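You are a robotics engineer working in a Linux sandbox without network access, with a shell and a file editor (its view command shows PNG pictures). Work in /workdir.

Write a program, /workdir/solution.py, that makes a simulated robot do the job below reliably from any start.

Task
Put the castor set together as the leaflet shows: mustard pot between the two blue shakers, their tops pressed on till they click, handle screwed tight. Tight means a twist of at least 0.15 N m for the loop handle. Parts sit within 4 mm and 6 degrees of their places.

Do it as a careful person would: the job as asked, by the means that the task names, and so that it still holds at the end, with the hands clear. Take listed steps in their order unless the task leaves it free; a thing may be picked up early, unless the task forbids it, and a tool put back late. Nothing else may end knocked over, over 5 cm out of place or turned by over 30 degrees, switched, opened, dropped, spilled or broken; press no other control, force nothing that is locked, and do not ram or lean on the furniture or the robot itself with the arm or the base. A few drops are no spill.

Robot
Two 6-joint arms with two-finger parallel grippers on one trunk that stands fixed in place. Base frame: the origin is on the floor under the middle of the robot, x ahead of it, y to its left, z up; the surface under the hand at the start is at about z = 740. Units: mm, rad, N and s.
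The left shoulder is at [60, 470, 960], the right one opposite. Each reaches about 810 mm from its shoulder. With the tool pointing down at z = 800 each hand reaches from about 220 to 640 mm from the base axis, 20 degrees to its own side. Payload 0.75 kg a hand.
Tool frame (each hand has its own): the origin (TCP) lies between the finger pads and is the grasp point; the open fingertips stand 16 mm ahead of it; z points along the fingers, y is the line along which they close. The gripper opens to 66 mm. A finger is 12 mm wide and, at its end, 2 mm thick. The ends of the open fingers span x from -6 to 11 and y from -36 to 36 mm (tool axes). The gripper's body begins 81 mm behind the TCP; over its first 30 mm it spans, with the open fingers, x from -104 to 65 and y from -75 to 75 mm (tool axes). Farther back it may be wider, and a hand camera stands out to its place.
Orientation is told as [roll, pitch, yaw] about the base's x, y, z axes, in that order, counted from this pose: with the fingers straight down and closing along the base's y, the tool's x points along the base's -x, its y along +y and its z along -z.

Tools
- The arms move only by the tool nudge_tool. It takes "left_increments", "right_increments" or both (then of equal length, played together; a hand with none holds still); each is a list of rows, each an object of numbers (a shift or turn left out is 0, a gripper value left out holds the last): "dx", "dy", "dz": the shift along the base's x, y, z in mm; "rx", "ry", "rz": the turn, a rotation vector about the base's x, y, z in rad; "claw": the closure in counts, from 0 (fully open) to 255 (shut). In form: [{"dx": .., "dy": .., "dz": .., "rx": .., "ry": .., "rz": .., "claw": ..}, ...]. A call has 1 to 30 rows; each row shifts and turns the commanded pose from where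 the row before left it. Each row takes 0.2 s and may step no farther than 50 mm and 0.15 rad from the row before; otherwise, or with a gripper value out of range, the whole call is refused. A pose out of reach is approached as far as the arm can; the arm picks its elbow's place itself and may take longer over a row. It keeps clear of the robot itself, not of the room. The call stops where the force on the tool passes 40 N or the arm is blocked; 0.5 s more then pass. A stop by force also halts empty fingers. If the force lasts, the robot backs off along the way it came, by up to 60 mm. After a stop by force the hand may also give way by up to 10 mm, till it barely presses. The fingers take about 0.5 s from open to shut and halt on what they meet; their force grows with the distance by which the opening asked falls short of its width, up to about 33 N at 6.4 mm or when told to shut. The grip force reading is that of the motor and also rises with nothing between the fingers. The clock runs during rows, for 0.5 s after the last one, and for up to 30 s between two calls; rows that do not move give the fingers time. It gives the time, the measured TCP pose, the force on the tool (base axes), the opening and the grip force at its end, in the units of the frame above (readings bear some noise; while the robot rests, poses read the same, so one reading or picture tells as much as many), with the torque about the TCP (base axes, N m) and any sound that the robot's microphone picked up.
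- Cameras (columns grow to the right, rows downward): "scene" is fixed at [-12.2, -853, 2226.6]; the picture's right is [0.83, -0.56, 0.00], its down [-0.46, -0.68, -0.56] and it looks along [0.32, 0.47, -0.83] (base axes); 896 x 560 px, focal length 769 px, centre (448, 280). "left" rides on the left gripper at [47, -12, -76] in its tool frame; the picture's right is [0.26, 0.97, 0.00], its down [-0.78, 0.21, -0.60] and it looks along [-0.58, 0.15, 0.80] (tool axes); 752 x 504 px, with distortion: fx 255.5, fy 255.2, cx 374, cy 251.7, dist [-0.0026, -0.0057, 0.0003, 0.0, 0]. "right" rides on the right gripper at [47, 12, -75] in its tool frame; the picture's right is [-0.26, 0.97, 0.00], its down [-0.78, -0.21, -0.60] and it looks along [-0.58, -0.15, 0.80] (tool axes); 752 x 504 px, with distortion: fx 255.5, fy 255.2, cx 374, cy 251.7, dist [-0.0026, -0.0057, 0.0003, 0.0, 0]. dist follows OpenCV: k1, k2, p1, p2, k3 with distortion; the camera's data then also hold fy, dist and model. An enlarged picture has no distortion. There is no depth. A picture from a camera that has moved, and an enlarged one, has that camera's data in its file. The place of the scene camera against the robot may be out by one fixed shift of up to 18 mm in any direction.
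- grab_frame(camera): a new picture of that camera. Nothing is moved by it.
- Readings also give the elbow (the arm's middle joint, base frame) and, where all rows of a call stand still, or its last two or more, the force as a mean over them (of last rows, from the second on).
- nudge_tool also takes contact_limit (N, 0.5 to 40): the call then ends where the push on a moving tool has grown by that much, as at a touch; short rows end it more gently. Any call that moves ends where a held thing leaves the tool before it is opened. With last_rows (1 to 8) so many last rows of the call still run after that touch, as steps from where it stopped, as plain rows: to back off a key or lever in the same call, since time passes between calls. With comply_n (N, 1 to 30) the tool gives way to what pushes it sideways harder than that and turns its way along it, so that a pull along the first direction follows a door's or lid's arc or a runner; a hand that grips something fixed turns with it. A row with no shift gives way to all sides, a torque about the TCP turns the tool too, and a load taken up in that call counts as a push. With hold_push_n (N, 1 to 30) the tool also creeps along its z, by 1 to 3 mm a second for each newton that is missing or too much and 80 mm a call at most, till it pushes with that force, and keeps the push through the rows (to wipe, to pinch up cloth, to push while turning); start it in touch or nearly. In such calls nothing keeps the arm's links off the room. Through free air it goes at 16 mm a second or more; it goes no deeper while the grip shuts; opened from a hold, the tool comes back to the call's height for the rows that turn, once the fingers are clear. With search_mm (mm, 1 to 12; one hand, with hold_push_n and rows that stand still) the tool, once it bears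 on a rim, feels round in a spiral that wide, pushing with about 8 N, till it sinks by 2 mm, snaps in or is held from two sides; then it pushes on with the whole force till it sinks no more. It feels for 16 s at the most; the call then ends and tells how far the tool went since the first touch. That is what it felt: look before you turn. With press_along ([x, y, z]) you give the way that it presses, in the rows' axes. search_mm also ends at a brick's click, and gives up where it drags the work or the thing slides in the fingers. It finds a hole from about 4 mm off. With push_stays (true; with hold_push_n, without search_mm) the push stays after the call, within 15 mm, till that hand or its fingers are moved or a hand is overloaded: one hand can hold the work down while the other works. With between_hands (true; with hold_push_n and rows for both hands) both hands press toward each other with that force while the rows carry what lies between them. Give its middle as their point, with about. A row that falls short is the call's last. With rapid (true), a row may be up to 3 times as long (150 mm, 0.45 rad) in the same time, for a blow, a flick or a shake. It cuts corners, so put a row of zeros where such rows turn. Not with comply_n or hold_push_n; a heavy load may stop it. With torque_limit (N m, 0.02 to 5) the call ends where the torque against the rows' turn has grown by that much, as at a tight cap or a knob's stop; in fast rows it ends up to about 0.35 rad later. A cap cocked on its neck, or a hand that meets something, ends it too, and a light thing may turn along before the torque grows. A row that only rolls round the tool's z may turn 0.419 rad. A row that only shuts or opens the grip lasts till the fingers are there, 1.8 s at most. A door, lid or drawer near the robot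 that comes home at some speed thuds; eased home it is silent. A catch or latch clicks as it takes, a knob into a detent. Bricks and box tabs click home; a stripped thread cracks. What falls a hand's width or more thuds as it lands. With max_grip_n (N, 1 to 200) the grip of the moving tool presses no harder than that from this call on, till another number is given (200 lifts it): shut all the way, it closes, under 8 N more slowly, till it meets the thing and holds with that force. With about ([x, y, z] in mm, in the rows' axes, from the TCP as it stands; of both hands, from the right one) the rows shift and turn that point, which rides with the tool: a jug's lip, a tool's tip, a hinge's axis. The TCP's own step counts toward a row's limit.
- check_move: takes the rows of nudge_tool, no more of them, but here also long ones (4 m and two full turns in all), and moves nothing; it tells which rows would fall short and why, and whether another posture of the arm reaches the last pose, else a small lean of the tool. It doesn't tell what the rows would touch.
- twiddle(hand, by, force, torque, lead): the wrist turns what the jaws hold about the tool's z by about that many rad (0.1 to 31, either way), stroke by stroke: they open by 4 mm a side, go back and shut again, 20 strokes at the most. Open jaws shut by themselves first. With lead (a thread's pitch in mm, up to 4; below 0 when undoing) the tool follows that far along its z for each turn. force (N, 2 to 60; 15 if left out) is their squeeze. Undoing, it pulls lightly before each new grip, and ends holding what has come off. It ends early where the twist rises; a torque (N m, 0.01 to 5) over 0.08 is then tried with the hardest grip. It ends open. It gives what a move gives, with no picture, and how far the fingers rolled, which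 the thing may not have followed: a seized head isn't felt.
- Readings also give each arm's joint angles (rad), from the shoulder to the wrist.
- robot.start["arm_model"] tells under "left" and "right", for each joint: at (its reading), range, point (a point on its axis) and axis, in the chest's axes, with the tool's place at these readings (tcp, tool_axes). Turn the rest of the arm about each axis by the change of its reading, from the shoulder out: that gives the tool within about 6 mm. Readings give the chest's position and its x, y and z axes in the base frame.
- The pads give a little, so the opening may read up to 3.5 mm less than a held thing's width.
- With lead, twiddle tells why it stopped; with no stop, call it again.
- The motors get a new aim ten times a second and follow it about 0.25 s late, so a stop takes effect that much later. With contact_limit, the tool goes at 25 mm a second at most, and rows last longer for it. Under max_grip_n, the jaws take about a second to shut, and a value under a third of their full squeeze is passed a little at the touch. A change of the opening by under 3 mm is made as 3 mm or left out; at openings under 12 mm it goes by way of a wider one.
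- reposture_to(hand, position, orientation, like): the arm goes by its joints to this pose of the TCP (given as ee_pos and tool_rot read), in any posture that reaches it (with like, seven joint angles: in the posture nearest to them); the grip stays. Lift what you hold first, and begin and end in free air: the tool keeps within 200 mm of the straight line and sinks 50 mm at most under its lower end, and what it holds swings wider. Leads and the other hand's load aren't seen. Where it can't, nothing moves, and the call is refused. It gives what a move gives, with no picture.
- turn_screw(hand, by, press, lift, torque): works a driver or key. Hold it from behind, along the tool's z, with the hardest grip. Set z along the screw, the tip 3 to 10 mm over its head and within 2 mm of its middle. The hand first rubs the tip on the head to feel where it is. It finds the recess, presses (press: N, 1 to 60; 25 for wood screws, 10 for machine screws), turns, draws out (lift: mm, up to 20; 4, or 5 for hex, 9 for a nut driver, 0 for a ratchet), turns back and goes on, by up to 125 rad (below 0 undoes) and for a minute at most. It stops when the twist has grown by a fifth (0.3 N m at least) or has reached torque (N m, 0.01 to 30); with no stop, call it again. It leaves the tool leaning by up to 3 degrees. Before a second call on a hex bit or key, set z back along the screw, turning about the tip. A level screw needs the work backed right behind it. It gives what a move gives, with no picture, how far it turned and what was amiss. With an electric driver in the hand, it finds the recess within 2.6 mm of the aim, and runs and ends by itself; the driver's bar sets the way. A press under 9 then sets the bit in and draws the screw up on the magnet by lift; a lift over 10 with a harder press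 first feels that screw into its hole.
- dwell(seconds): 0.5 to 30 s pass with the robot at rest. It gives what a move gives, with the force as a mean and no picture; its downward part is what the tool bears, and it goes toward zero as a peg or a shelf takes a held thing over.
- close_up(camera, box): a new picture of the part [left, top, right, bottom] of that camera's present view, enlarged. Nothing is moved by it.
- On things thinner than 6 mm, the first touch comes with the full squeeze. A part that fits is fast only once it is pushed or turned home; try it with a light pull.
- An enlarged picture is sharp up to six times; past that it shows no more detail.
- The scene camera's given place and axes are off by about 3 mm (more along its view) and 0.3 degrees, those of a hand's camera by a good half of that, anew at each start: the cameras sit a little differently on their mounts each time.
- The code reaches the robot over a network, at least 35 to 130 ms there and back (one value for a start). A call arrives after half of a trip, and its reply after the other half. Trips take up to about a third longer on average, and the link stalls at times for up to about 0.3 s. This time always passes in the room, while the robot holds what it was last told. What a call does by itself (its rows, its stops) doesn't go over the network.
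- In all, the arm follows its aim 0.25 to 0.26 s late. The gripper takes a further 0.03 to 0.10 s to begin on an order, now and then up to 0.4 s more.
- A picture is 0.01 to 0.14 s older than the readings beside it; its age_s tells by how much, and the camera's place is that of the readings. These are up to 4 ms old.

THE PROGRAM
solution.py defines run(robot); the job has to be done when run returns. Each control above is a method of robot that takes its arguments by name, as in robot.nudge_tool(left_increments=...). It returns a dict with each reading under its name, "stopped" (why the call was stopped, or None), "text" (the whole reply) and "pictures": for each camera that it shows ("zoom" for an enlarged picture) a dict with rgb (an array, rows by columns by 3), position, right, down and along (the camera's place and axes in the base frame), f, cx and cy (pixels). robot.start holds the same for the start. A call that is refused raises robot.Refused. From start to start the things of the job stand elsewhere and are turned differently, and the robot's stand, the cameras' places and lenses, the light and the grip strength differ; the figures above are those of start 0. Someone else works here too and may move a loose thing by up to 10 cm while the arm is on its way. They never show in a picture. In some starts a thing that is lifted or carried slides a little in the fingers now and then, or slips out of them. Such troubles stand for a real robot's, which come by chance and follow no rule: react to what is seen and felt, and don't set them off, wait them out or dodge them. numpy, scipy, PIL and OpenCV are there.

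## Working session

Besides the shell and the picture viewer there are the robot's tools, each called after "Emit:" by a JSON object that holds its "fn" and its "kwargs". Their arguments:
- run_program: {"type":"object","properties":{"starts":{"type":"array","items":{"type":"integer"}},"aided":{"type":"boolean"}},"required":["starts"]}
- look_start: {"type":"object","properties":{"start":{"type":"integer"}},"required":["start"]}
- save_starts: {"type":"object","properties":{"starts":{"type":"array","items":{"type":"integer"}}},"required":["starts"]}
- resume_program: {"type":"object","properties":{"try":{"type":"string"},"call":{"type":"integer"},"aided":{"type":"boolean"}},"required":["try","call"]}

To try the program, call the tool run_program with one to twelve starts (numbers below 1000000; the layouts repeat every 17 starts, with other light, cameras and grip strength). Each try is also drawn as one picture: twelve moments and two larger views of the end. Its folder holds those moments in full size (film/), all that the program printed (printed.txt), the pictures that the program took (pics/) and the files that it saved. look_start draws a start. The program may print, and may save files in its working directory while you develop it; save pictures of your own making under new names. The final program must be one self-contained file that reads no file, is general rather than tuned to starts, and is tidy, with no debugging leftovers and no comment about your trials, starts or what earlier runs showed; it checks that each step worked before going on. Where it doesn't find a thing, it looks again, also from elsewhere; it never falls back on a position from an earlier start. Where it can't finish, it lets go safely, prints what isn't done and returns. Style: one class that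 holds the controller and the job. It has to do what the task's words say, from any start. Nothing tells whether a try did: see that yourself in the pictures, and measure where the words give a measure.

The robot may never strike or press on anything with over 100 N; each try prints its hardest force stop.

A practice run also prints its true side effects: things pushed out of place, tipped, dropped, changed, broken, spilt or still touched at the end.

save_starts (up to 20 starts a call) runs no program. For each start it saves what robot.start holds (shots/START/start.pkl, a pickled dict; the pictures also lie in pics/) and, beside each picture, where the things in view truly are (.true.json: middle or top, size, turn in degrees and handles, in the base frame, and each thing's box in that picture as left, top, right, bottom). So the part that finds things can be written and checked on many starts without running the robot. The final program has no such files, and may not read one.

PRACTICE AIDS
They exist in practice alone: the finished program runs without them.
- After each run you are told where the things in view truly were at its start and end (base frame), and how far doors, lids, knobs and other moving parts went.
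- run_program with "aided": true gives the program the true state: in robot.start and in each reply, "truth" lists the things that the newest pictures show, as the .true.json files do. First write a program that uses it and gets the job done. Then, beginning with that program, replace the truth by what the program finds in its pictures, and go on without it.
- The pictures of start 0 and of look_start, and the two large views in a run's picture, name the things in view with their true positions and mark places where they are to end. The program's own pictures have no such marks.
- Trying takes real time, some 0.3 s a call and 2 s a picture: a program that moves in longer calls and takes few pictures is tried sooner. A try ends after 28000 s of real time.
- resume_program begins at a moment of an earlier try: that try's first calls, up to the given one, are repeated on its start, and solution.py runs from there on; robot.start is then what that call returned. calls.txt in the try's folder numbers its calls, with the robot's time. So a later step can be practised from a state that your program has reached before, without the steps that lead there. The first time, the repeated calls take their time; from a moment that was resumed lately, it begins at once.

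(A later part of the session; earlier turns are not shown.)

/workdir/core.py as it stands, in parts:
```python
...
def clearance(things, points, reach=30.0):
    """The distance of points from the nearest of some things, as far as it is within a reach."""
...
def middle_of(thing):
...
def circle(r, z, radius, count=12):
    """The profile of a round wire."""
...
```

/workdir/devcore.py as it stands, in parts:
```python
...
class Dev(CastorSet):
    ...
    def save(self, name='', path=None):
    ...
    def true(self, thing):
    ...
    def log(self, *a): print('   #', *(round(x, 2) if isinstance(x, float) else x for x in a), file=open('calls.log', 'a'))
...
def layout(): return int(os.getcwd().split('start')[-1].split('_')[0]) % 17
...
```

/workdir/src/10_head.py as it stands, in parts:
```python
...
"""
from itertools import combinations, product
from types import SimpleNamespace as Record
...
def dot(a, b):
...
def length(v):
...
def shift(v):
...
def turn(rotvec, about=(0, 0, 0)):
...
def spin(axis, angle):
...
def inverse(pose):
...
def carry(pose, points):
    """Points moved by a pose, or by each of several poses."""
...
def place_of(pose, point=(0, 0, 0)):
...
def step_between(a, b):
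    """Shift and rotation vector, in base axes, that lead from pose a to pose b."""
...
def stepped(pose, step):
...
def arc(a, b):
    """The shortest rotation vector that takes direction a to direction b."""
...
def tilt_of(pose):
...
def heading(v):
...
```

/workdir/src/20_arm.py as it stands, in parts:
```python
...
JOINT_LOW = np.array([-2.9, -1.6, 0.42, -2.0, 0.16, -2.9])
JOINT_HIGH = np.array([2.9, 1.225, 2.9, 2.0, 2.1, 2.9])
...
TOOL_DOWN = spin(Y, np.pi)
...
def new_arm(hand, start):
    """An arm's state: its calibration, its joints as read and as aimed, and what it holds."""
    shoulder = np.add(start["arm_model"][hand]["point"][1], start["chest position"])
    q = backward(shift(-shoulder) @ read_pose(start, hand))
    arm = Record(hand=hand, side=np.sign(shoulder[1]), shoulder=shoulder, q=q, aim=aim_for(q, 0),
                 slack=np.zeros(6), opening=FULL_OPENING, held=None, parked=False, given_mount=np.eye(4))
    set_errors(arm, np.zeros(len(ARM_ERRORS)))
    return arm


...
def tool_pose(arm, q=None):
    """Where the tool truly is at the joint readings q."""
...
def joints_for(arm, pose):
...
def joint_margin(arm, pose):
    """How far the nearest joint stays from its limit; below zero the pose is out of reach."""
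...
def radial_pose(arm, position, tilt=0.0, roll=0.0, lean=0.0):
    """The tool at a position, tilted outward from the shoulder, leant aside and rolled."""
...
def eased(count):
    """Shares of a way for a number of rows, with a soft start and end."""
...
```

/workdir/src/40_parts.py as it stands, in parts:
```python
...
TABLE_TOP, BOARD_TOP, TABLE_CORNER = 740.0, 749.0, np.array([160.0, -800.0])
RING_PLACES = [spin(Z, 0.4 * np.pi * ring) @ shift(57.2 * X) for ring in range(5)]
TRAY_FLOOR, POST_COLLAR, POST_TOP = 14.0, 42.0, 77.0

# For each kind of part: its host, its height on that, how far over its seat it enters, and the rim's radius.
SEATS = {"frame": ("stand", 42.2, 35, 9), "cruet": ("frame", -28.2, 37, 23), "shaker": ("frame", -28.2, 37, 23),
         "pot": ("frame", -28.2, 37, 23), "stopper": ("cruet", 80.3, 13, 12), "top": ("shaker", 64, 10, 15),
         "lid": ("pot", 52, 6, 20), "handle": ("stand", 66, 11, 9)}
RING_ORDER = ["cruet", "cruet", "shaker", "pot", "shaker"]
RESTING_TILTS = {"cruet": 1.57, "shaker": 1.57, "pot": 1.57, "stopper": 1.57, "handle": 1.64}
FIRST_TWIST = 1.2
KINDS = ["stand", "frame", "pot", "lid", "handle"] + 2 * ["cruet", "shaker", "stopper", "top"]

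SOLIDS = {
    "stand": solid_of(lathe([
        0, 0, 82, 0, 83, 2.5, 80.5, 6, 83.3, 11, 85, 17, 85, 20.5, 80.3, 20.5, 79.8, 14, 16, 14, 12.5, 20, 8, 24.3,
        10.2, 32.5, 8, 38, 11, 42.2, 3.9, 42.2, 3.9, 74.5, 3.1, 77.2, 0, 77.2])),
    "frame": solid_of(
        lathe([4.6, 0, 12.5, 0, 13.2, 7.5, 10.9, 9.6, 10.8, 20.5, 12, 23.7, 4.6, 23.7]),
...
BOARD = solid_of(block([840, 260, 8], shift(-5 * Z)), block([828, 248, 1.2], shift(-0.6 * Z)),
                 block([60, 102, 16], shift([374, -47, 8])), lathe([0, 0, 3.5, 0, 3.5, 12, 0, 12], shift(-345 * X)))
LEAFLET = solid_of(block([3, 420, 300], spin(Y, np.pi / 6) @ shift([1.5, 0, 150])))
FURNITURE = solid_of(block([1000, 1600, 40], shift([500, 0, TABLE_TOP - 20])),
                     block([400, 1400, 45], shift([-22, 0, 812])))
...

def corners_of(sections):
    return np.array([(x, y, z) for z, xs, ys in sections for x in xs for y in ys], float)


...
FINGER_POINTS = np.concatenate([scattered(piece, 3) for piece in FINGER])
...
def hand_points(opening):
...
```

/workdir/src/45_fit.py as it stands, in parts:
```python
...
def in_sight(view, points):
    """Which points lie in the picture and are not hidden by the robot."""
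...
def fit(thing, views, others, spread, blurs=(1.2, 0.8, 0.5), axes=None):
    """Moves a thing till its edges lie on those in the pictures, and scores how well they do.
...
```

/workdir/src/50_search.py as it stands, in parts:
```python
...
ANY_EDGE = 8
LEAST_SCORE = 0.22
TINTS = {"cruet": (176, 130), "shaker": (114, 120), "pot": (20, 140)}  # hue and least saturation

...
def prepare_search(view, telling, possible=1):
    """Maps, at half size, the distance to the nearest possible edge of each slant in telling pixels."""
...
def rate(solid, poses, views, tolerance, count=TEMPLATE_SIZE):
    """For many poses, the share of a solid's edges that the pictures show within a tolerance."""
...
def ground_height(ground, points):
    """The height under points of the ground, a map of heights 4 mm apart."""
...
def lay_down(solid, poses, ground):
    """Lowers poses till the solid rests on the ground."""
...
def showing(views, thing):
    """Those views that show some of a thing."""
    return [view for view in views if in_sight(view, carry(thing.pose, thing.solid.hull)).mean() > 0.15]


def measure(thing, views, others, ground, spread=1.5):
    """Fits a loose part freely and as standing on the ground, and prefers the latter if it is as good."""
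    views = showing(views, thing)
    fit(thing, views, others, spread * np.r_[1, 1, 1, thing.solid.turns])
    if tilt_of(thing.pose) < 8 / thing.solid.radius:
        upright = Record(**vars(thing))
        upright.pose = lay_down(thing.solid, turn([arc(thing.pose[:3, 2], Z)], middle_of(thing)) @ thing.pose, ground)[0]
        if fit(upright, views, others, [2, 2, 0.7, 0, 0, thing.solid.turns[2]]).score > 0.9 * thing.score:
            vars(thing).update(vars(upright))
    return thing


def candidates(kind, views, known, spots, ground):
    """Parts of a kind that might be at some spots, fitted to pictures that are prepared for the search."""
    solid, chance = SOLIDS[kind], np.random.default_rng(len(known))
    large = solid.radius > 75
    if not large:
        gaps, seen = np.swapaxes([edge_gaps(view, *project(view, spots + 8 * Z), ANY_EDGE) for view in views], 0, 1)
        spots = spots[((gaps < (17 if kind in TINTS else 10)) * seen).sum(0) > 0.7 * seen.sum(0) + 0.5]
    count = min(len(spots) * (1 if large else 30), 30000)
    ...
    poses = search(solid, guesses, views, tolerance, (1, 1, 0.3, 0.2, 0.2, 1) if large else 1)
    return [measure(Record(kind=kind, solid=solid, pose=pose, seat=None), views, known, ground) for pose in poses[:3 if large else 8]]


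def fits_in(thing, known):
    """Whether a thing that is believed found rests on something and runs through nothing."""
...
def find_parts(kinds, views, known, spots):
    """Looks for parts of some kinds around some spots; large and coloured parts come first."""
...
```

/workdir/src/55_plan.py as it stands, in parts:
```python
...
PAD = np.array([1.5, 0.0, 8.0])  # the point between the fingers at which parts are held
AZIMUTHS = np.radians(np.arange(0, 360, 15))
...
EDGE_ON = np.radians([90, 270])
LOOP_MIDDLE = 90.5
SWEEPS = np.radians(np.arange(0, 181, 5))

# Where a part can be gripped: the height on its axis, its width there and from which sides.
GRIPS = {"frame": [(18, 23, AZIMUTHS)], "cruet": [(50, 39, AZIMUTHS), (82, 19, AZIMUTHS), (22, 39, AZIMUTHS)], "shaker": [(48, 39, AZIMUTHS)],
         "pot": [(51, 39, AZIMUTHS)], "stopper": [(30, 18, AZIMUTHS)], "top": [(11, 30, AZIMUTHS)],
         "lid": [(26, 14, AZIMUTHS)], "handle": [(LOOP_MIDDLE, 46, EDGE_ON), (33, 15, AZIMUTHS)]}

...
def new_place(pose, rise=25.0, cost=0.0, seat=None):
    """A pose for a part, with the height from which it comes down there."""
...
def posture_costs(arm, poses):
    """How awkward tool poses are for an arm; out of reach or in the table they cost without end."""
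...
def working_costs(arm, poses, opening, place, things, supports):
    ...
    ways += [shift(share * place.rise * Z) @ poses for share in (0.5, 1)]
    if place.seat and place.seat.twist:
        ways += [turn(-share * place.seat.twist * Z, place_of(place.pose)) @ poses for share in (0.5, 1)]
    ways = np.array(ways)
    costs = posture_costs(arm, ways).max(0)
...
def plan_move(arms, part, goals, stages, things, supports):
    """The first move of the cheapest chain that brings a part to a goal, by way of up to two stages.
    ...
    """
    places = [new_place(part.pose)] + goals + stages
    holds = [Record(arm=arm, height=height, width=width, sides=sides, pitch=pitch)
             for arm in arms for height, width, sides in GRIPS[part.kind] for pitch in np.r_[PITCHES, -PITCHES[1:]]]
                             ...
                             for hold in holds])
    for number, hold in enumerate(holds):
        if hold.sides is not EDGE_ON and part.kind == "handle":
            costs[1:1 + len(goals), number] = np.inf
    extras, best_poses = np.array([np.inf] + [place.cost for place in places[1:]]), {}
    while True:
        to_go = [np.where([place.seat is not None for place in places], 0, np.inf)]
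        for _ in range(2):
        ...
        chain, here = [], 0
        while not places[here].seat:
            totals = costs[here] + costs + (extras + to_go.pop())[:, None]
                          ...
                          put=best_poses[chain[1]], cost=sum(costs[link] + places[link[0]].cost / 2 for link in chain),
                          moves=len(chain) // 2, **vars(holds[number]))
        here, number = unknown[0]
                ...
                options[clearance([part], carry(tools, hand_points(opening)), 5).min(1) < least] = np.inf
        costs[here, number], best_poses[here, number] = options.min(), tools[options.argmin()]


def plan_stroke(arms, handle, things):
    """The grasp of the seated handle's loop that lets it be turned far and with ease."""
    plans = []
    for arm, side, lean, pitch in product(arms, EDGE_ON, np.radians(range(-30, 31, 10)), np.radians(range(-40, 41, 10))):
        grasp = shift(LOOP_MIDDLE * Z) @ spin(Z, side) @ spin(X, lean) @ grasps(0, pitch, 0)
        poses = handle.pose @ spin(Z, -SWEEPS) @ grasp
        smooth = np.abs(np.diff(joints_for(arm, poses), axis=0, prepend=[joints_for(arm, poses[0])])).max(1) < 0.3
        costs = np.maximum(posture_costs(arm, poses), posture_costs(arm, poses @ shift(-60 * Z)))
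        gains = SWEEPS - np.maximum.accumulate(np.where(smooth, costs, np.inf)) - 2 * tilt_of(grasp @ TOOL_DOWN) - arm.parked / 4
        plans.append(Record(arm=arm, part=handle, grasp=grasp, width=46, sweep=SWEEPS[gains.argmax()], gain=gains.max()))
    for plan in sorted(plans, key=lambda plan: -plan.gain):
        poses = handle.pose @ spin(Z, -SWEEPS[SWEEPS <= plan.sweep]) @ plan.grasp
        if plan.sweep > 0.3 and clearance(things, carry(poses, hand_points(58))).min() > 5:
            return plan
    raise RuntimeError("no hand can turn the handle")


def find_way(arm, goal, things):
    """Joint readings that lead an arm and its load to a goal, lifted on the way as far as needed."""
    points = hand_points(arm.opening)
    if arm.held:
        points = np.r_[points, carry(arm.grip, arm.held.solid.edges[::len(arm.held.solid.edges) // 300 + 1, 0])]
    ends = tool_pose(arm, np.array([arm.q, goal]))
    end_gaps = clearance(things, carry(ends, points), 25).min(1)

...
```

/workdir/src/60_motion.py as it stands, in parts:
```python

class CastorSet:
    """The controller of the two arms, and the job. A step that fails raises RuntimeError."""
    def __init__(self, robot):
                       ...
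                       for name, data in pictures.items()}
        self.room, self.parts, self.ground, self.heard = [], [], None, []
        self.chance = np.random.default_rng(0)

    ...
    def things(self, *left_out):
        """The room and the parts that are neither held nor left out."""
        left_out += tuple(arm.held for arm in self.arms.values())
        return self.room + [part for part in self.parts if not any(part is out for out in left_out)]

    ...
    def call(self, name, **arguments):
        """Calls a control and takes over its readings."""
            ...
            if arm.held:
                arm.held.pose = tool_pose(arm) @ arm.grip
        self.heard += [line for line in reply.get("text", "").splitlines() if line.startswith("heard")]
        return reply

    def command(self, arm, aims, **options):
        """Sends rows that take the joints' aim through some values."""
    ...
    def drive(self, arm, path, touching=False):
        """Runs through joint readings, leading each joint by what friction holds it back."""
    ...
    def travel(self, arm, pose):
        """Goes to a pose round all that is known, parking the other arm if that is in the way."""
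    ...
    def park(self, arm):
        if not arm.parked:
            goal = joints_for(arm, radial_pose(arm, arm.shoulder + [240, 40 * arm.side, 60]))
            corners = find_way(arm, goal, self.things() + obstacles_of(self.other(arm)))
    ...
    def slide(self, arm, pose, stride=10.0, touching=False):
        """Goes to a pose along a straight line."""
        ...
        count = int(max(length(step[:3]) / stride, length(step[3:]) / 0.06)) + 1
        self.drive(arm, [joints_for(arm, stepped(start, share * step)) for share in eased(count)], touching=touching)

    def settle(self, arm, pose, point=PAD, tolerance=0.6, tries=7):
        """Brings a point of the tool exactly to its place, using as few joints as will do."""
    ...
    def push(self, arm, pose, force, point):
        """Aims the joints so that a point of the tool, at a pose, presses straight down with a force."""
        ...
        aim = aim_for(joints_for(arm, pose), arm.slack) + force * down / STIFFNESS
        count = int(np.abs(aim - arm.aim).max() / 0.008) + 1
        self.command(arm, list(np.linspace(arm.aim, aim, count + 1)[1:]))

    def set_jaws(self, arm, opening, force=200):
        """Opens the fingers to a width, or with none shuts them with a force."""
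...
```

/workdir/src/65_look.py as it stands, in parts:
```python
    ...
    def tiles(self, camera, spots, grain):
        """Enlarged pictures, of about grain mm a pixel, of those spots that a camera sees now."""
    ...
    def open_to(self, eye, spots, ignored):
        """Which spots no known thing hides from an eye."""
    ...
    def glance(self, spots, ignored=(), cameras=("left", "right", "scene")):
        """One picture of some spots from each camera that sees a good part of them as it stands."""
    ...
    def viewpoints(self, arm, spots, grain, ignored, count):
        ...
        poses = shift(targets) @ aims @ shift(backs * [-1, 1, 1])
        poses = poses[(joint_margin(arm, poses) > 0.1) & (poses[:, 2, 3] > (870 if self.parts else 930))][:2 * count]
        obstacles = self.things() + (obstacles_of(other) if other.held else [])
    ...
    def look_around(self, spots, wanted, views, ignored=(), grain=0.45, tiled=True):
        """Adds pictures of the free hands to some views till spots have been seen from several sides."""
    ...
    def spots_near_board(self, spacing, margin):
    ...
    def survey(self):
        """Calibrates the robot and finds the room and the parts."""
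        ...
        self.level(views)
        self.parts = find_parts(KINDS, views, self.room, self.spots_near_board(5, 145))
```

```bash
cd /workdir && export OMP_NUM_THREADS=1 OPENBLAS_NUM_THREADS=1
cp -r src old/src_ctx5a && python3 - <<'EOF'
def sub(p,a,b,n=1):
    s=open(p).read(); assert s.count(a)>=1,(p,a); open(p,'w').write(s.replace(a,b) if n==0 else s.replace(a,b,n))
# parts
p='src/40_parts.py'
sub(p,'TRAY_FLOOR, POST_COLLAR, POST_TOP = 14.0, 42.0, 77.0\n','')
sub(p,'"handle": ("stand", 66, 11, 9)}','"handle": ("stand", 68, 9, 9)}')
sub(p,'FIRST_TWIST = 1.2\n','')
sub(p,'''KINDS = ["stand", "frame", "pot", "lid", "handle"] + 2 * ["cruet", "shaker", "stopper", "top"]''',
'''LEAFLET_ORDER = ["stand", "frame", "cruet", "cruet", "shaker", "shaker", "pot", "stopper", "stopper", "top", "top",
                 "lid", "handle"]''')
sub(p,'''def corners_of(sections):''','''def new_part(kind):
    """A part that is yet to be found."""
    return Record(kind=kind, solid=SOLIDS[kind], pose=np.eye(4), lost=True, seat=None, clicked=False, failed=[])


def hull_of(thing):
    return carry(thing.pose, thing.solid.hull)


def corners_of(sections):''')
# fit
p='src/45_fit.py'
open(p,'a').write('''

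def refit(thing, views, others, spread, axes=None):
    """Fits a thing near its pose, or up to four times as far off where that suits the pictures clearly better."""
    spread = np.array(spread, float)
    far = fit(fit(copy(thing), views, others, 4 * spread, (2.0, 1.2), axes), views, others, spread, axes=axes)
    if far.score > 1.12 * fit(thing, views, others, spread, axes=axes).score + 0.01:
        vars(thing).update(vars(far))
    return thing
''')
sub('src/10_head.py','from itertools','from copy import copy\nfrom itertools')
# search
p='src/50_search.py'
sub(p,'upright = Record(**vars(thing))','upright = copy(thing)')
sub(p,'in_sight(view, carry(thing.pose, thing.solid.hull)).mean()','in_sight(view, hull_of(thing)).mean()')
sub(p,'''def measure(thing, views, others, ground, spread=1.5):''','''def measure(thing, views, others, ground, spread=1.5, method=refit):''')
sub(p,'''    fit(thing, views, others, spread * np.r_[1, 1, 1, thing.solid.turns])
    if tilt_of(thing.pose) < 8 / thing.solid.radius:''','''    method(thing, views, others, spread * np.r_[1, 1, 1, thing.solid.turns])
    low = hull_of(thing) - ground_height(ground, hull_of(thing))[:, None] * Z
    if tilt_of(thing.pose) < 8 / thing.solid.radius and low[:, 2].min() < 6:''')
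sub(p,'''    large = solid.radius > 75
    if not large:
''','''    large, spots = solid.radius > 75, np.c_[spots[:, :2], ground_height(ground, spots)]
    if not large:
''')
sub(p,'''    return [measure(Record(kind=kind, solid=solid, pose=pose, seat=None), views, known, ground) for pose in poses[:3 if large else 8]]''',
'''    return [measure(Record(kind=kind, solid=solid, pose=pose), views, known, ground, method=fit)
            for pose in poses[:3 if large else 8]]''')
# plan
p='src/55_plan.py'
s=open(p).read()
a=s.index('def plan_stroke'); b=s.index('def find_way')
s=s[:a]+'''def plan_stroke(arms, handle, things):
    """A flat grasp of the seated handle's loop from which the wrist can roll on by half a turn."""
    plans, top = [], place_of(handle.pose, LOOP_TOP * Z)
    for arm, tilt in product(arms, np.arange(0, 0.7, 0.05)):
        poses = radial_pose(arm, top, tilt, np.radians(np.arange(0, 360, 2)))
        rolls = joints_for(arm, poses)[:, 5]
        square = np.abs(poses[:, :3, 1] @ handle.pose[:3, 0]) + (rolls < -2.8) + (rolls > 0.4)
        pose = poses[square.argmin()] @ shift(-X)
        sweep = min(np.pi, 2.8 - joints_for(arm, pose)[5])
        ways = pose @ spin(Z, np.linspace(0, sweep, 9))
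        if clearance(things, carry(ways, hand_points(30))).min() > 5:
            cost = posture_costs(arm, radial_pose(arm, top, tilt) @ shift(np.outer([0, -45], Z))).max() + 3 * tilt
            plans.append(Record(arm=arm, part=handle, grasp=inverse(handle.pose) @ pose, width=8, gap=26,
                                sweep=sweep, cost=cost))
    return cheapest(plans, "no hand can turn the handle")


def cheapest(plans, complaint):
    if not any(np.isfinite(plan.cost) for plan in plans):
        raise RuntimeError(complaint)
    return min(plans, key=lambda plan: plan.cost)


'''+s[b:]
open(p,'w').write(s)
sub(p,'LOOP_MIDDLE = 90.5\nSWEEPS = np.radians(np.arange(0, 181, 5))\n','LOOP_MIDDLE, LOOP_TOP = 90.5, 108.0\n')
sub(p,'''GRIPS = {"frame": [(18, 23, AZIMUTHS)], "cruet": [(50, 39, AZIMUTHS), (82, 19, AZIMUTHS), (22, 39, AZIMUTHS)], "shaker": [(48, 39, AZIMUTHS)],
         "pot": [(51, 39, AZIMUTHS)], "stopper": [(30, 18, AZIMUTHS)], "top": [(11, 30, AZIMUTHS)],
         "lid": [(26, 14, AZIMUTHS)], "handle": [(LOOP_MIDDLE, 46, EDGE_ON), (33, 15, AZIMUTHS)]}''',
'''GRIPS = {"stand": [(33, 20, AZIMUTHS)], "frame": [(18, 23, AZIMUTHS)],
         "cruet": [(50, 39, AZIMUTHS), (82, 19, AZIMUTHS), (22, 39, AZIMUTHS)],
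         "shaker": [(48, 39, AZIMUTHS)], "pot": [(51, 39, AZIMUTHS)], "stopper": [(30, 18, AZIMUTHS)],
         "top": [(11, 30, AZIMUTHS)], "lid": [(26, 14, AZIMUTHS)],
         "handle": [(LOOP_MIDDLE, 46, EDGE_ON), (33, 15, AZIMUTHS)]}''')
sub(p,'''    if place.seat and place.seat.twist:
        ways += [turn(-share * place.seat.twist * Z, place_of(place.pose)) @ poses for share in (0.5, 1)]
''','')
sub(p,'''    places = [new_place(part.pose)] + goals + stages
''','''    rise = max([25] + [goal.rise for goal in goals if length(place_of(goal.pose) - place_of(part.pose)) < 45])
    places = [new_place(part.pose, rise)] + goals + stages
    is_goal = [0 < number <= len(goals) for number in range(len(places))]
''')
sub(p,'''    for number, hold in enumerate(holds):
        if hold.sides is not EDGE_ON and part.kind == "handle":
            costs[1:1 + len(goals), number] = np.inf
''','''    doubts = np.array([sum(0.5 * (plan.arm is hold.arm and plan.height == hold.height and abs(plan.pitch - hold.pitch) < 0.2)
                           for plan in part.failed) for hold in holds])
    costs += doubts
''')
sub(p,'np.where([place.seat is not None for place in places], 0, np.inf)','np.where(is_goal, 0, np.inf)')
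sub(p,'while not places[here].seat:','while not is_goal[here]:')
sub(p,'''                          moves=len(chain) // 2, **vars(holds[number]))''','''                          moves=len(chain) // 2, rise=rise, gap=holds[number].width + 12, **vars(holds[number]))''')
sub(p,'= options.min(), tools[options.argmin()]','= options.min() + doubts[number], tools[options.argmin()]')
# motion
p='src/60_motion.py'
sub(p,'''        self.room, self.parts, self.ground, self.heard = [], [], None, []
''','''        self.parts = [new_part(kind) for kind in LEAFLET_ORDER]
        self.stand, self.handle = self.parts[0], self.parts[-1]
        self.room, self.ground, self.turned, self.tight = [], None, 0.0, False
''')
sub(p,'''        """The room and the parts that are neither held nor left out."""
        left_out += tuple(arm.held for arm in self.arms.values())
        return self.room + [part for part in self.parts if not any(part is out for out in left_out)]''',
'''        """The room and the parts that are neither held, lost nor left out."""
        left_out += tuple(arm.held for arm in self.arms.values())
        return self.room + [part for part in self.parts if not part.lost and not any(part is out for out in left_out)]''')
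sub(p,'''                arm.held.pose = tool_pose(arm) @ arm.grip
        self.heard += [line for line in reply.get("text", "").splitlines() if line.startswith("heard")]
''','''                arm.held.pose = tool_pose(arm) @ arm.grip
                arm.held.clicked |= any(line.startswith("heard") and ("snap" in line or "click" in line)
                                        for line in reply.get("text", "").splitlines())
''')
sub(p,'''            goal = joints_for(arm, radial_pose(arm, arm.shoulder + [240, 40 * arm.side, 60]))''','''            goal = joints_for(arm, radial_pose(arm, arm.shoulder + [240, 40 * arm.side, 60], 0.2, -0.8 * arm.side))''')
sub(p,'''        self.drive(arm, [joints_for(arm, stepped(start, share * step)) for share in eased(count)], touching=touching)''',
'''        path = [arm.q]
        for share in eased(count):
            q = joints_for(arm, stepped(start, share * step))
            if np.abs(q - path[-1]).max() > 0.35 or (q - JOINT_LOW < -0.06).any() or (q - JOINT_HIGH > 0.02).any():
                break
            path.append(q)
        self.drive(arm, path, touching)''')
sub(p,'''        count = int(np.abs(aim - arm.aim).max() / 0.008) + 1
''','''        count = int(np.abs(aim - arm.aim).max() / 0.008) + 1
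        if count > 60:
            raise RuntimeError(f"the {arm.hand} arm cannot press here")
''')
p='src/65_look.py'
s=open(p).read()
s=s.replace('(870 if self.parts else 930)','(930 if any(part.lost for part in self.parts) else 870)')
a=s.index('        self.parts = find_parts(KINDS')
s=s[:a]+'''        self.locate(views, self.spots_near_board(5, 145))

    def locate(self, views, spots):
        """Finds lost parts: where they were, in their seats, or around some spots."""
        if self.stand.lost:
            self.locate_stand(views, spots)
        for part in [part for part in self.parts if part.lost]:
            part.seat = None
            poses = [part.pose] + [seat.host.pose @ seat.pose for seat in self.seats_for(part.kind)]
            options = [measure(Record(solid=part.solid, pose=pose), views, self.things(), self.ground) for pose in poses]
            best = max(options, key=lambda option: option.score)
            self.log("where it was", part.kind, *[option.score for option in options])
            if best.score > SURE_SCORE and fits_in(best, self.things()):
                part.pose, part.lost = best.pose, False
                self.note_seat(part)
        for found in find_parts([part.kind for part in self.parts if part.lost], views, self.things(), spots):
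            part = next(part for part in self.parts if part.lost and part.kind == found.kind)
            part.pose, part.lost = found.pose, False
            self.log("found", part.kind, found.score, middle_of(part), np.degrees(tilt_of(part.pose)), self.true(part))

    def locate_stand(self, views, spots):
        """Finds the stand, and turns its load with it till that matches the pictures."""
        load = [part for part in self.parts if part.seat] + [self.stand]
        for found in find_parts(["stand"], views, self.things(*load), spots):
            for view in views:
                prepare_search(view, view.clear)
            moves = found.pose @ spin(Z, np.radians(np.arange(0, 360, 3))) @ inverse(self.stand.pose)
            move = moves[np.argmax(sum(rate(part.solid, moves @ part.pose, views, 3.0) for part in load))]
            for part in load:
                part.pose = move @ part.pose
            self.stand.lost = False
            self.log("found stand", found.score, middle_of(found), self.true(found))

    def look_for_lost(self):
        """Searches round the places where parts were lost, and then farther and farther out."""
        x, y = np.mgrid[195:900:5, -760:761:5].reshape(2, -1)
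        fine = np.c_[x, y, 0.0 * x + BOARD_TOP]
        for reach in (135, 270, 2000):
            lost = np.array([middle_of(part)[:2] for part in self.parts if part.lost])
            if not len(lost):
                return
            near = (length(fine[:, None, :2] - lost).min(1) < reach) & (np.abs(y - self.room[0].pose[1, 3]) < 600)
            if near.any():
                spots = fine[near & (x % 40 == 0) & (y % 40 == 0)] + 8 * Z
                self.locate(self.look_around(spots, 3.5, self.tiles("scene", spots, 0.5)), fine[near])
        for part in self.parts:
            if part.lost:
                raise RuntimeError(f"the {part.kind} is nowhere to be seen")

    def review(self):
        """Checks the parts that the cameras see as they stand, and finds those that have moved."""
        unchecked = [part for part in self.parts if not part.lost]
        for camera in ("scene", "right", "left"):
            lens = self.lens(camera)
            eye = place_of(lens.pose)
            shown = [part for part in unchecked if length(middle_of(part) - eye) < 3 * lens.f
                     and np.mean(in_sight(lens, hull_of(part)) & self.open_to(eye, hull_of(part), [part])) > 0.55]
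            views = self.tiles(camera, np.concatenate([hull_of(part)[::4] for part in shown]), 0.6) if shown else []
            for part in shown:
                seen = fit(copy(part), showing(views, part), self.things(part), 2 * np.r_[1, 1, 0.3, part.solid.turns / 2])
                if seen.evidence > 3 * part.solid.radius:
                    part.lost = seen.score < LEAST_SCORE or length(middle_of(seen) - middle_of(part)) > 4.5
                    unchecked = [other for other in unchecked if other is not part]
                    if part.lost: self.log("doubt", part.kind, camera, seen.score, int(seen.evidence), middle_of(seen) - middle_of(part), [view.n for view in views])
        self.log("unchecked", *[part.kind for part in unchecked])
        self.look_for_lost()

'''
open(p,'w').write(s)
sub('src/50_search.py','LEAST_SCORE = 0.22\n','LEAST_SCORE, SURE_SCORE = 0.22, 0.3\n')
EOF
cat > src/70_handle.py <<'EOF'
    # ------------------------------------------------------------ handling parts

    def grip(self, plan):
        """Looks at a part once more and shuts the fingers on it."""
        arm, part = plan.arm, plan.part
        back = 26 - carry(inverse(plan.grasp), part.solid.hull)[:, 2].min()
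        self.set_jaws(arm, plan.gap)
        self.travel(arm, part.pose @ plan.grasp @ shift(-back * Z))
        views, seen = self.glance(hull_of(part), [part]), copy(part)
        if part.seat:
            refit(seen, views, self.things(part), [1.2, 1.2, 1, 0, 0, 0.08])
        else:
            measure(seen, views, self.things(part), self.ground, 1.0)
        self.log("before grasp", part.kind, seen.score, int(seen.evidence), step_between(part.pose, seen.pose)[:3], np.degrees(step_between(part.pose, seen.pose)[3:]), [view.n for view in views])
        if seen.score < LEAST_SCORE or length(middle_of(seen) - middle_of(part)) > 7:
            part.lost = True
            raise RuntimeError(f"the {part.kind} is no longer where it was")
        part.pose = seen.pose
        pose = part.pose @ plan.grasp
        gap = clearance(self.room, carry(pose, hand_points(plan.width + 6)[:2 * len(FINGER_POINTS)])).min()
        pose = pose @ shift(-max(2.5 - gap, 0) * Z)
        self.settle(arm, pose @ shift(-(back - 5) * Z), tolerance=1.5, tries=3)
        self.slide(arm, pose @ shift(-4 * Z))
        self.settle(arm, pose, tolerance=0.8)
        self.set_jaws(arm, 0)
        arm.plan, plan.start = plan, tool_pose(arm)
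        if not max(plan.width - 7, 2.5) < arm.opening < plan.width + 5:
            part.lost = True
            raise RuntimeError(f"the fingers did not get the {part.kind}")
        grip = inverse(tool_pose(arm)) @ part.pose
        arm.grip = shift(-place_of(grip, place_of(plan.grasp, PAD))[1] * Y) @ grip

    def take(self, plan):
        self.grip(plan)
        plan.arm.held = plan.part
        self.slide(plan.arm, shift(plan.rise * Z) @ tool_pose(plan.arm))

    def line_up(self, host, guest, views, spread):
        """Measures the part on which another is to sit, and lines each picture up on it."""
        others, seen = self.things(host, guest) + [guest], copy(host)
        refit(seen, views, others, spread * np.array([1, 1, 0.3, 0, 0, host.solid.turns[2]]))
        self.log("host", host.kind, seen.score, step_between(host.pose, seen.pose)[:3])
        if seen.score < LEAST_SCORE:
            host.lost = True
            raise RuntimeError(f"the {host.kind} is no longer where it was")
        host.pose = seen.pose
        for view in views:
            axes = shift(middle_of(host) - place_of(view.pose)) @ view.pose
            seen = fit(copy(host), [view], others, [0.7, 0.7, 0, 0, 0, 0], (0.8, 0.5, 0.4), axes)
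            self.log("  view", view.camera, view.n, seen.score, int(seen.evidence), step_between(host.pose, seen.pose)[:3])
            if seen.score > SURE_SCORE and seen.evidence > 40:
                view.pose = host.pose @ inverse(seen.pose) @ view.pose

    def measure_held(self, arm, views, spread):
        """Measures how the held part sits between the fingers."""
        part, tool = arm.held, tool_pose(arm)
        refit(part, views, self.things(), spread * np.array([1, 0.5, 1.2, 0.015, 0.03, 0.01]), tool @ shift(PAD))
        self.log("held", part.kind, part.score, int(part.evidence), step_between(arm.grip, inverse(tool) @ part.pose)[:3],
                 np.degrees(step_between(arm.grip, inverse(tool) @ part.pose)[3:]), [view.n for view in views])
        if part.score < LEAST_SCORE:
            raise RuntimeError(f"the {part.kind} is not in the fingers as it should be")
        arm.grip = inverse(tool) @ part.pose

    def tool_for(self, plan, place, height):
        """The tool's pose, near the planned one, at which the held part is at a height over a place."""
        pose = plan.put @ plan.arm.grip
        pose = turn(arc(pose[:3, 2], place[:3, 2])) @ pose
        pose = shift(place_of(place) + height * Z - place_of(pose)) @ pose @ inverse(plan.arm.grip)
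        if joint_margin(plan.arm, pose) < -0.04:
            raise RuntimeError(f"the {plan.part.kind} sits too far askew in the fingers")
        return pose

    def lower(self, plan, place, height, force=3.0):
        """Lowers the held part to a height over a place or till it bears; tells how high it then is."""
        arm = plan.arm
        self.slide(arm, self.tool_for(plan, place, height), stride=5, touching=True)
        for _ in range(4):
            now = arm.held.pose[2, 3] - place[2, 3]
            if now < height + 1.5:
                break
            self.push(arm, self.tool_for(plan, place, now), min(force, now - height), place_of(arm.grip))
            if arm.held.pose[2, 3] - place[2, 3] > now - 0.4:
                break
        self.log("lowered", height, step_between(place, arm.held.pose)[:3])
        return arm.held.pose[2, 3] - place[2, 3]

    def let_go(self, arm):
        """Takes the push off, opens the fingers and draws them back till they are clear."""
        plan = arm.plan
        self.push(arm, tool_pose(arm), 0, PAD)
        arm.held = arm.plan = None
        self.set_jaws(arm, max(plan.gap - 4, arm.opening + 8))
        clear = tool_pose(arm) @ shift((carry(arm.grip, plan.part.solid.hull)[:, 2].min() - 26) * Z)
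        for _ in range(3):
            if length(place_of(clear) - place_of(tool_pose(arm))) > 7:
                self.slide(arm, clear, stride=6)

    def set_down(self, plan):
        """Puts the held part on a free place."""
        arm, part = plan.arm, plan.part
        self.travel(arm, self.tool_for(plan, plan.place.pose, 25))
        self.measure_held(arm, self.glance(hull_of(part)), 1.5)
        self.slide(arm, self.tool_for(plan, plan.place.pose, 8))
        self.settle(arm, self.tool_for(plan, plan.place.pose, 4), place_of(arm.grip), 1.0, 4)
        self.lower(plan, plan.place.pose, -3, 2.0)
        self.let_go(arm)
        self.look_after(part)

    def look_after(self, part):
        """Measures a part that has just been left on the ground."""
        part.lost = measure(part, self.glance(hull_of(part), [part]), self.things(part), self.ground).score < SURE_SCORE
        self.log("set down", part.score, middle_of(part), np.degrees(tilt_of(part.pose)), self.true(part))

    def set_in(self, plan):
        """Lines the held part up over its seat and lowers it into that, again if it lands on the rim."""
        arm, part, seat = plan.arm, plan.part, plan.place.seat
        host = seat.host

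        def look(sides, spread):
            rim = carry(host.pose @ seat.pose, np.c_[circle(0, 0, seat.rim), [seat.entry] * 12])
            spots = np.r_[hull_of(part)[::3], rim, rim]
            views = self.look_around(spots, sides, self.glance(spots, [host]), [host], 0.3, tiled=False)
            self.line_up(host, part, views, spread)
            self.measure_held(arm, views, spread)

        self.travel(arm, self.tool_for(plan, host.pose @ seat.pose, plan.place.rise))
        look(0, 1.5)
        for attempt in range(4):
            self.slide(arm, self.tool_for(plan, host.pose @ seat.pose, seat.entry + 8))
            look(1.6 + attempt, 0.8)
            place = host.pose @ seat.pose
            self.settle(arm, self.tool_for(plan, place, seat.entry + 3), place_of(arm.grip), 0.5)
            if self.lower(plan, place, seat.entry - 6) < seat.entry - 3:
                return self.lower(plan, place, -2)
            self.log("RIM", part.kind)
        raise RuntimeError(f"the {part.kind} does not go into its seat")

    def press_home(self, plan):
        """Presses the held top harder and harder till it clicks."""
        arm, top, place = plan.arm, plan.part, plan.place.seat.host.pose @ plan.place.seat.pose
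        for force in (10, 15, 19, 23, 27, 31):
            if not top.clicked:
                self.push(arm, self.tool_for(plan, place, top.pose[2, 3] - place[2, 3]), force, place_of(arm.grip))
                self.log("press", force, step_between(place, top.pose)[:3], self.reply[arm.hand + "_contact_force"], top.clicked)
        if not top.clicked:
            raise RuntimeError("the top does not click")

    def check_seat(self, part, host):
        """Looks whether a part that has just been let go sits in its seat."""
        for sides in (0, 2.5):
            views = self.look_around(hull_of(part), sides, self.glance(hull_of(part), [part]), [part], 0.3, tiled=False)
            self.line_up(host, part, views, 0.8)
            seen = refit(copy(part), views, self.things(part), 0.8 * np.r_[1, 1, 1, part.solid.turns])
            self.log("check", part.kind, seen.score, step_between(part.pose, seen.pose)[:3], np.degrees(tilt_of(seen.pose)), [view.n for view in views])
            if seen.score > LEAST_SCORE:
                part.pose = seen.pose
                if self.note_seat(part):
                    return
        part.lost = True
        raise RuntimeError(f"the {part.kind} does not sit in its seat")

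    def twist(self, plan):
        """Rolls the wrist till the stroke ends, or the torque rises and pries the fingers apart."""
        arm, count = plan.arm, int(plan.sweep / 0.2) + 1
        openings, torques, roll = [arm.opening], [0.0], np.eye(6)[5] * plan.sweep / count
        while len(torques) <= count and not self.tight:
            self.command(arm, [arm.aim + roll / 2, arm.aim + roll])
            self.turned += roll[5]
            openings.append(arm.opening)
            torques.append(-np.dot(self.reply[arm.hand + "_ft_torque"], tool_pose(arm)[:3, 2]))
            pried = arm.opening - min(openings)
            self.tight = (pried > 1.5 and torques[-1] > 0.45) or (pried > 4 and torques[-1] > 0.3) or min(torques[-2:]) > 0.5
        self.log("twist", self.turned, *[f"{t:.2f}/{w}" for t, w in zip(torques, openings)])
        across = heading(tool_pose(arm)[:3, 1])
        plan.part.pose = shift(place_of(plan.part.pose)) @ spin(Z, across + np.pi / 2)

EOF
cat > src/80_job.py <<'EOF'
    # ------------------------------------------------------------ the job

    def seats_for(self, kind):
        """The free seats for a kind of part, as the leaflet has them."""
        host_kind, height, entry, rim = SEATS[kind]
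        hosts = [part for part in self.parts
                 if part.kind == host_kind and not part.lost and (part.seat or part is self.stand)]
        taken = [part.seat for part in self.parts if part.seat]
        rings = [None]
        if host_kind == "frame":
            filled = {part.seat.ring: part.kind for part in self.parts if part.seat and part.seat.ring is not None}
            rings = {ring for first in range(5) for ring in range(5)
                     if RING_ORDER[(ring - first) % 5] == kind and ring not in filled
                     and all(RING_ORDER[(other - first) % 5] == filled[other] for other in filled)}
        return [Record(host=host, ring=ring, entry=entry, rim=rim,
                       pose=shift(height * Z) if ring is None else RING_PLACES[ring] @ shift(height * Z))
                for host in hosts for ring in rings
                if host_kind in ("stand", "frame") or not any(seat.host is host for seat in taken)]

    def note_seat(self, part):
        """Tells the seat in which a part is, if any, and then sets its pose upright at that height."""
        part.seat = None
        for seat in self.seats_for(part.kind):
            place = seat.host.pose @ seat.pose
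            offset, lean = place_of(part.pose) - place_of(place), arc(part.pose[:3, 2], place[:3, 2])
            self.log("  seat", offset, np.degrees(length(lean))) if length(offset) < 20 else None
            if length(offset[:2]) < 3.5 and abs(offset[2]) < 3.6 and length(lean) < 0.09 and (part.clicked or part.kind != "top"):
                part.seat, part.pose = seat, shift(-offset[2] * Z) @ turn(lean, middle_of(part)) @ part.pose
        return part.seat

    def stages_for(self, part):
        """Free and level places on the table and the board where a part can wait for another grip."""
        x, y = np.mgrid[250:560:15, -520:521:15].reshape(2, -1)
        spots, stages = np.c_[x, y, 0.0 * x], []
        disc = np.concatenate([np.c_[circle(0, 0, radius, 16), [0] * 16] for radius in (10, 25, 40, 55)])
        disc = disc * max(1, part.solid.radius / 50)
        heights = ground_height(self.ground, spots[:, None] + disc[:32])
        spots[:, 2] = heights.max(1)
        gaps = clearance(self.loose_things(part), spots[:, None] + disc + 12 * Z).min(1)
        spots = spots[(np.ptp(heights, axis=1) < 1) & (gaps > 12) & (np.abs(y - self.room[0].pose[1, 3]) < 480)]
        spots = spots[np.argsort(np.abs(spots[:, 1]) + 1.5 * np.abs(spots[:, 0] - 300))]
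        while len(spots):
            stages.append(new_place(shift(spots[0]), cost=2.5))
            if part.kind in RESTING_TILTS:
                lying = spin(Y, RESTING_TILTS[part.kind]) @ spin(Z, np.pi / 2) @ shift(-part.solid.middle)
                lying = shift(spots[0]) @ spin(Z, AZIMUTHS[::4]) @ lying
                stages += [new_place(pose, cost=4.0) for pose in lay_down(part.solid, lying, self.ground)]
            spots = spots[length(spots - spots[0]) > 100]
        return stages

    def loose_things(self, *left_out):
        return [thing for thing in self.things(*left_out) if thing.solid is not BOARD and thing.solid is not FURNITURE]

    def plans_for(self, part, goals, stages=(), ignored=()):
        """A list of the best move for a part, which is empty if there is none."""
        supports = [thing for thing in self.room if thing.solid is not LEAFLET]
        plan = plan_move(self.arms.values(), part, goals, list(stages), self.loose_things(part, *ignored), supports)
        return [plan] if plan else []

    def plan(self, kind):
        """The next move for the handiest waiting part of a kind, or for a part that is in its way."""
        goals = [new_place(seat.host.pose @ seat.pose, seat.entry + 25, seat=seat) for seat in self.seats_for(kind)]
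        waiting, plans = [part for part in self.parts if part.kind == kind and not part.seat], []
        for staged, part in product((False, True), waiting):
            if not any(plan.cost < 2.5 for plan in plans):
                plans += self.plans_for(part, goals, self.stages_for(part) if staged else [])
        for part in waiting:
            near = sorted((other for other in self.parts[1:] if not other.seat and other is not part),
                          key=lambda other: length(middle_of(other) - middle_of(part)))
            for count, other in enumerate(near[:6], 1):
                if not plans and self.plans_for(part, goals, self.stages_for(part), near[:count]):
                    plans = self.plans_for(other, [stage for stage in self.stages_for(other)
                                                   if length(place_of(stage.pose) - middle_of(other)) > 120])
        plan = cheapest(plans, f"no hand can bring the {kind} to its seat")
        self.log("PLAN", plan.part.kind, plan.arm.hand, plan.moves, plan.cost, "pitch", round(np.degrees(plan.pitch)), plan.height, place_of(plan.place.pose), round(np.degrees(tilt_of(plan.place.pose))))
        return plan

    def overhang(self, points):
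        """How far the stand, with its middle at some points, is from resting safely on the board or the table."""
        inside = ([420, 130] - np.abs(carry(inverse(self.room[0].pose), points)[..., :2])).min(-1)
        return np.maximum(np.minimum(47 - inside, inside + 90), 0)

    def steady_stand(self):
        """Slides the stand away from the board's edge, over which its load would tip it."""
        stand = self.stand
        x, y = np.mgrid[-100:101:4, -100:101:4].reshape(2, -1)
        steps = np.c_[x, y, 0.0 * x]
        steps = steps[np.argsort(length(steps) + 4 * self.overhang(place_of(stand.pose) + steps))]
        rim = carry(stand.pose, np.c_[circle(0, 0, 85, 90), [10] * 90])
        step = next(step for step in steps
                    if clearance(self.loose_things(stand), rim + step * [[[0.5]], [[1]]]).min() > 6 or not step.any())
        plan = cheapest(self.plans_for(stand, [new_place(shift(step) @ stand.pose)]), "no hand can slide the stand")
        self.log("PLAN stand", step, plan.arm.hand, plan.cost, np.degrees(plan.pitch))
        self.grip(plan)
        plan.arm.held, goal = stand, shift(step) @ tool_pose(plan.arm)
        self.slide(plan.arm, goal, stride=4, touching=True)
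        self.slide(plan.arm, shift((place_of(goal) - place_of(tool_pose(plan.arm))) * [1, 1, 0]) @ goal, 4, True)
        self.let_go(plan.arm)
        self.look_after(stand)

    def move(self, plan):
        """Brings a part to a free place or into its seat."""
        plan.part.failed.append(plan)
        self.take(plan)
        if plan.place.seat:
            self.set_in(plan)
            if plan.part.kind == "top":
                self.press_home(plan)
            self.let_go(plan.arm)
            self.check_seat(plan.part, plan.place.seat.host)
        else:
            self.set_down(plan)
        plan.part.failed.pop()

    def screw(self):
        """Turns the handle half a turn at a time till it is tight."""
        while not self.tight:
            if self.turned > 36:
                raise RuntimeError("the handle does not get tight")
            plan = plan_stroke(self.arms.values(), self.handle, self.things(self.handle))
            self.log("PLAN stroke", plan.arm.hand, plan.cost, np.degrees(tilt_of(plan.grasp @ TOOL_DOWN)), plan.sweep)
            self.grip(plan)
            self.twist(plan)
            self.let_go(plan.arm)

    def recover(self):
        """Empties the hands after a step that failed, and draws them back."""
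        self.call("dwell", seconds=2)
        for arm in self.arms.values():
            plan, part = arm.plan, arm.held
            if part and arm.opening < 2.5:
                part.lost = True
            elif part and part is not self.stand and not self.is_entered(plan):
                self.slide(arm, shift(20 * Z) @ tool_pose(arm))
                self.travel(arm, shift(plan.rise * Z) @ plan.start)
                self.slide(arm, shift(Z) @ plan.start, stride=5, touching=True)
            if plan:
                self.let_go(arm)
                plan.part.lost = True
            elif not arm.parked:
                self.slide(arm, tool_pose(arm) @ shift(-40 * Z))
        for arm in self.arms.values():
            self.park(arm)

    def is_entered(self, plan):
        """Whether the held part is far enough in its seat to stay there."""
        offset = place_of(plan.part.pose) - place_of(plan.place.pose)
        return plan.place.seat and length(offset[:2]) < 10 and offset[2] < plan.place.seat.entry - 3

    def waiting(self):
        return [part.kind for part in self.parts[1:] if not part.seat]

    def advance(self):
        """Does the next step of the leaflet."""
        if self.waiting()[:1] == ["frame"] and self.overhang(place_of(self.stand.pose)) > 7 and self.slides < 3:
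            self.slides += 1
            self.steady_stand()
        elif self.waiting():
            self.move(self.plan(self.waiting()[0]))
        else:
            self.screw()

    def assemble(self):
        """Works through the leaflet, taking each trouble as it comes."""
        troubles, upset = 0, False
        while troubles < MOST_TROUBLES:
            try:
                if upset:
                    self.recover()
                    upset = False
                if self.ground is None:
                    self.survey()
                self.review()
                self.save()
                if self.tight and not self.waiting():
                    break
                self.advance()
            except (RuntimeError, self.robot.Refused) as trouble:
                print("Trouble:", trouble)
                self.log("TROUBLE", trouble)
                troubles, upset = troubles + 1, True
        for _ in range(3):
            with suppress(RuntimeError, self.robot.Refused):
                self.recover()
                break
        undone = [f"the {kind} is not in its seat" for kind in self.waiting()] + ["the handle is not tight"] * (not self.tight)
        print("Not done: " + "; ".join(undone) if undone else "The castor set is put together.")

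EOF
cat > src/90_run.py <<'EOF'

def run(robot):
    CastorSet(robot).assemble()
EOF
sed -i 's/^from copy import copy/from contextlib import suppress\nfrom copy import copy/' src/10_head.py
sed -i 's/^class CastorSet:/MOST_TROUBLES = 12\n\n\nclass CastorSet:/; s/self.room, self.ground, self.turned, self.tight = \[\], None, 0.0, False/self.room, self.ground, self.slides, self.turned, self.tight = [], None, 0, 0.0, False/' src/60_motion.py
sed -i 's/held=None, parked=False/held=None, plan=None, parked=False/' src/20_arm.py
cat > exp.py <<'EOF'
def run(robot):
    Dev(robot).assemble()
EOF
./build.sh; cat src/30_calib.py | head -100
```

```text
# ---------------------------------------------------------------- pictures and calibration

def project(view, points):
    """Pixel positions and depths of points."""
    x, y, depth = np.moveaxis(carry(inverse(view.pose), points), -1, 0)
    scale = float(view.f) / np.maximum(depth, 1.0)
    return np.stack([x * scale + float(view.centre[0]), y * scale + float(view.centre[1])], -1), depth


def rays_of(view, pixels):
    """Directions, in the camera's axes, in which pixels look."""
    plane = (pixels - view.centre) / view.f
    return unit(np.concatenate([plane, np.ones(plane.shape[:-1] + (1,))], -1))


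def find_features(view):
    """SIFT features of a picture, as rays and descriptors."""
    grey = cv2.cvtColor(view.rgb, cv2.COLOR_RGB2GRAY)
    clear = cv2.erode(view.clear, np.ones((21, 21), np.uint8))
    sift = cv2.SIFT_create(1500, contrastThreshold=0.012, enable_precise_upscale=True)
    points, descriptors = sift.detectAndCompute(grey, clear)
    if len(points) < 10:
        return None
    pixels = np.array([point.pt for point in points])
    return rays_of(view, pixels), np.sqrt(descriptors / descriptors.sum(1, keepdims=True))


def match_features(views, tolerance):
    """Pairs of rays that show the same point, among those that nearly meet at the present poses."""
    matches = []
    for a, b in combinations(range(len(views)), 2):
        baseline = place_of(views[b].pose) - place_of(views[a].pose)
        if length(baseline) < 10 or not (views[a].features and views[b].features):
            continue
        (rays_a, words_a), (rays_b, words_b) = views[a].features, views[b].features
        normals = unit(np.cross(baseline, rays_a @ views[a].pose[:3, :3].T))
        gap = normals.astype("f4") @ (rays_b @ views[b].pose[:3, :3].T).astype("f4").T
        likeness = (words_a @ words_b.T) * (np.abs(gap) < tolerance)
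        i, j = np.arange(len(rays_a)), likeness.argmax(1)
        best, mutual = likeness[i, j], likeness.argmax(0)[j] == i
        likeness[i, j] = 0
        good = mutual & (best > 0.92) & (1 - best < 0.45 * (1 - likeness.max(1)))
        if good.sum() >= 10:
            matches.append((a, b, rays_a[good], rays_b[j[good]]))
    return matches


def ray_gaps(matches, poses):
    """By what angle matched rays miss each other."""
    gaps = []
    for a, b, rays_a, rays_b in matches:
        baseline = unit(place_of(poses[b]) - place_of(poses[a]))
        u, v = rays_a @ poses[a][:3, :3].T, rays_b @ poses[b][:3, :3].T
        spread = 2 - (u @ baseline) ** 2 - (v @ baseline) ** 2
        gaps.append(np.cross(u, v) @ baseline / np.sqrt(spread + 1e-3))
    return np.concatenate(gaps)


def adjust(errors, sizes, matches, poses_of, scales):
    """Robust Gauss-Newton steps on the calibration. Also gives the gaps that are left."""
    for scale in scales:
        gaps = ray_gaps(matches, poses_of(errors))
        slopes = np.column_stack([(ray_gaps(matches, poses_of(errors + 0.01 * probe)) - gaps) / 0.01
                                  for probe in np.diag(sizes)])
        weighted = slopes.T / (1 + (gaps / scale) ** 2) ** 2 / (2 * scale) ** 2
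        normal = weighted @ slopes + np.eye(len(sizes))
        errors = errors - sizes * np.linalg.solve(normal, weighted @ gaps + errors / sizes)
    return errors, np.abs(gaps)


def calibrate(arms, scene, views, tolerance):
    """Fits the errors of both arms and of the scene camera; gives the number of rays that agree.

    The tolerance is the angle by which the pictures may disagree so far.
    """
    def poses_of(errors):
        for arm, own in zip(arms.values(), errors[:-6].reshape(2, -1)):
            set_errors(arm, own)
        scene.errors, scene.pose = errors[-6:], stepped(scene.given, errors[-6:])
        for camera, arm in arms.items():
            own = [view for view in views if view.camera == camera]
            for view, pose in zip(own, tool_pose(arm, np.array([view.q for view in own])) @ arm.mount):
                view.pose = pose
        return [view.pose if view.camera in arms else scene.pose for view in views]

    for view in views:
        view.features = view.features or find_features(view)
    errors = np.concatenate([item.errors for item in (*arms.values(), scene)])
    scales = np.r_[np.geomspace(tolerance / 3, 0.0012, 10 if tolerance > 0.05 else 3), 0.001]
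    errors, gaps = adjust(errors, np.r_[ARM_ERRORS, ARM_ERRORS, SCENE_ERRORS],
                          match_features(views, tolerance), poses_of, scales)
    for view, pose in zip(views, poses_of(errors)):
        view.pose = pose
    return int((gaps < 0.002).sum())
```

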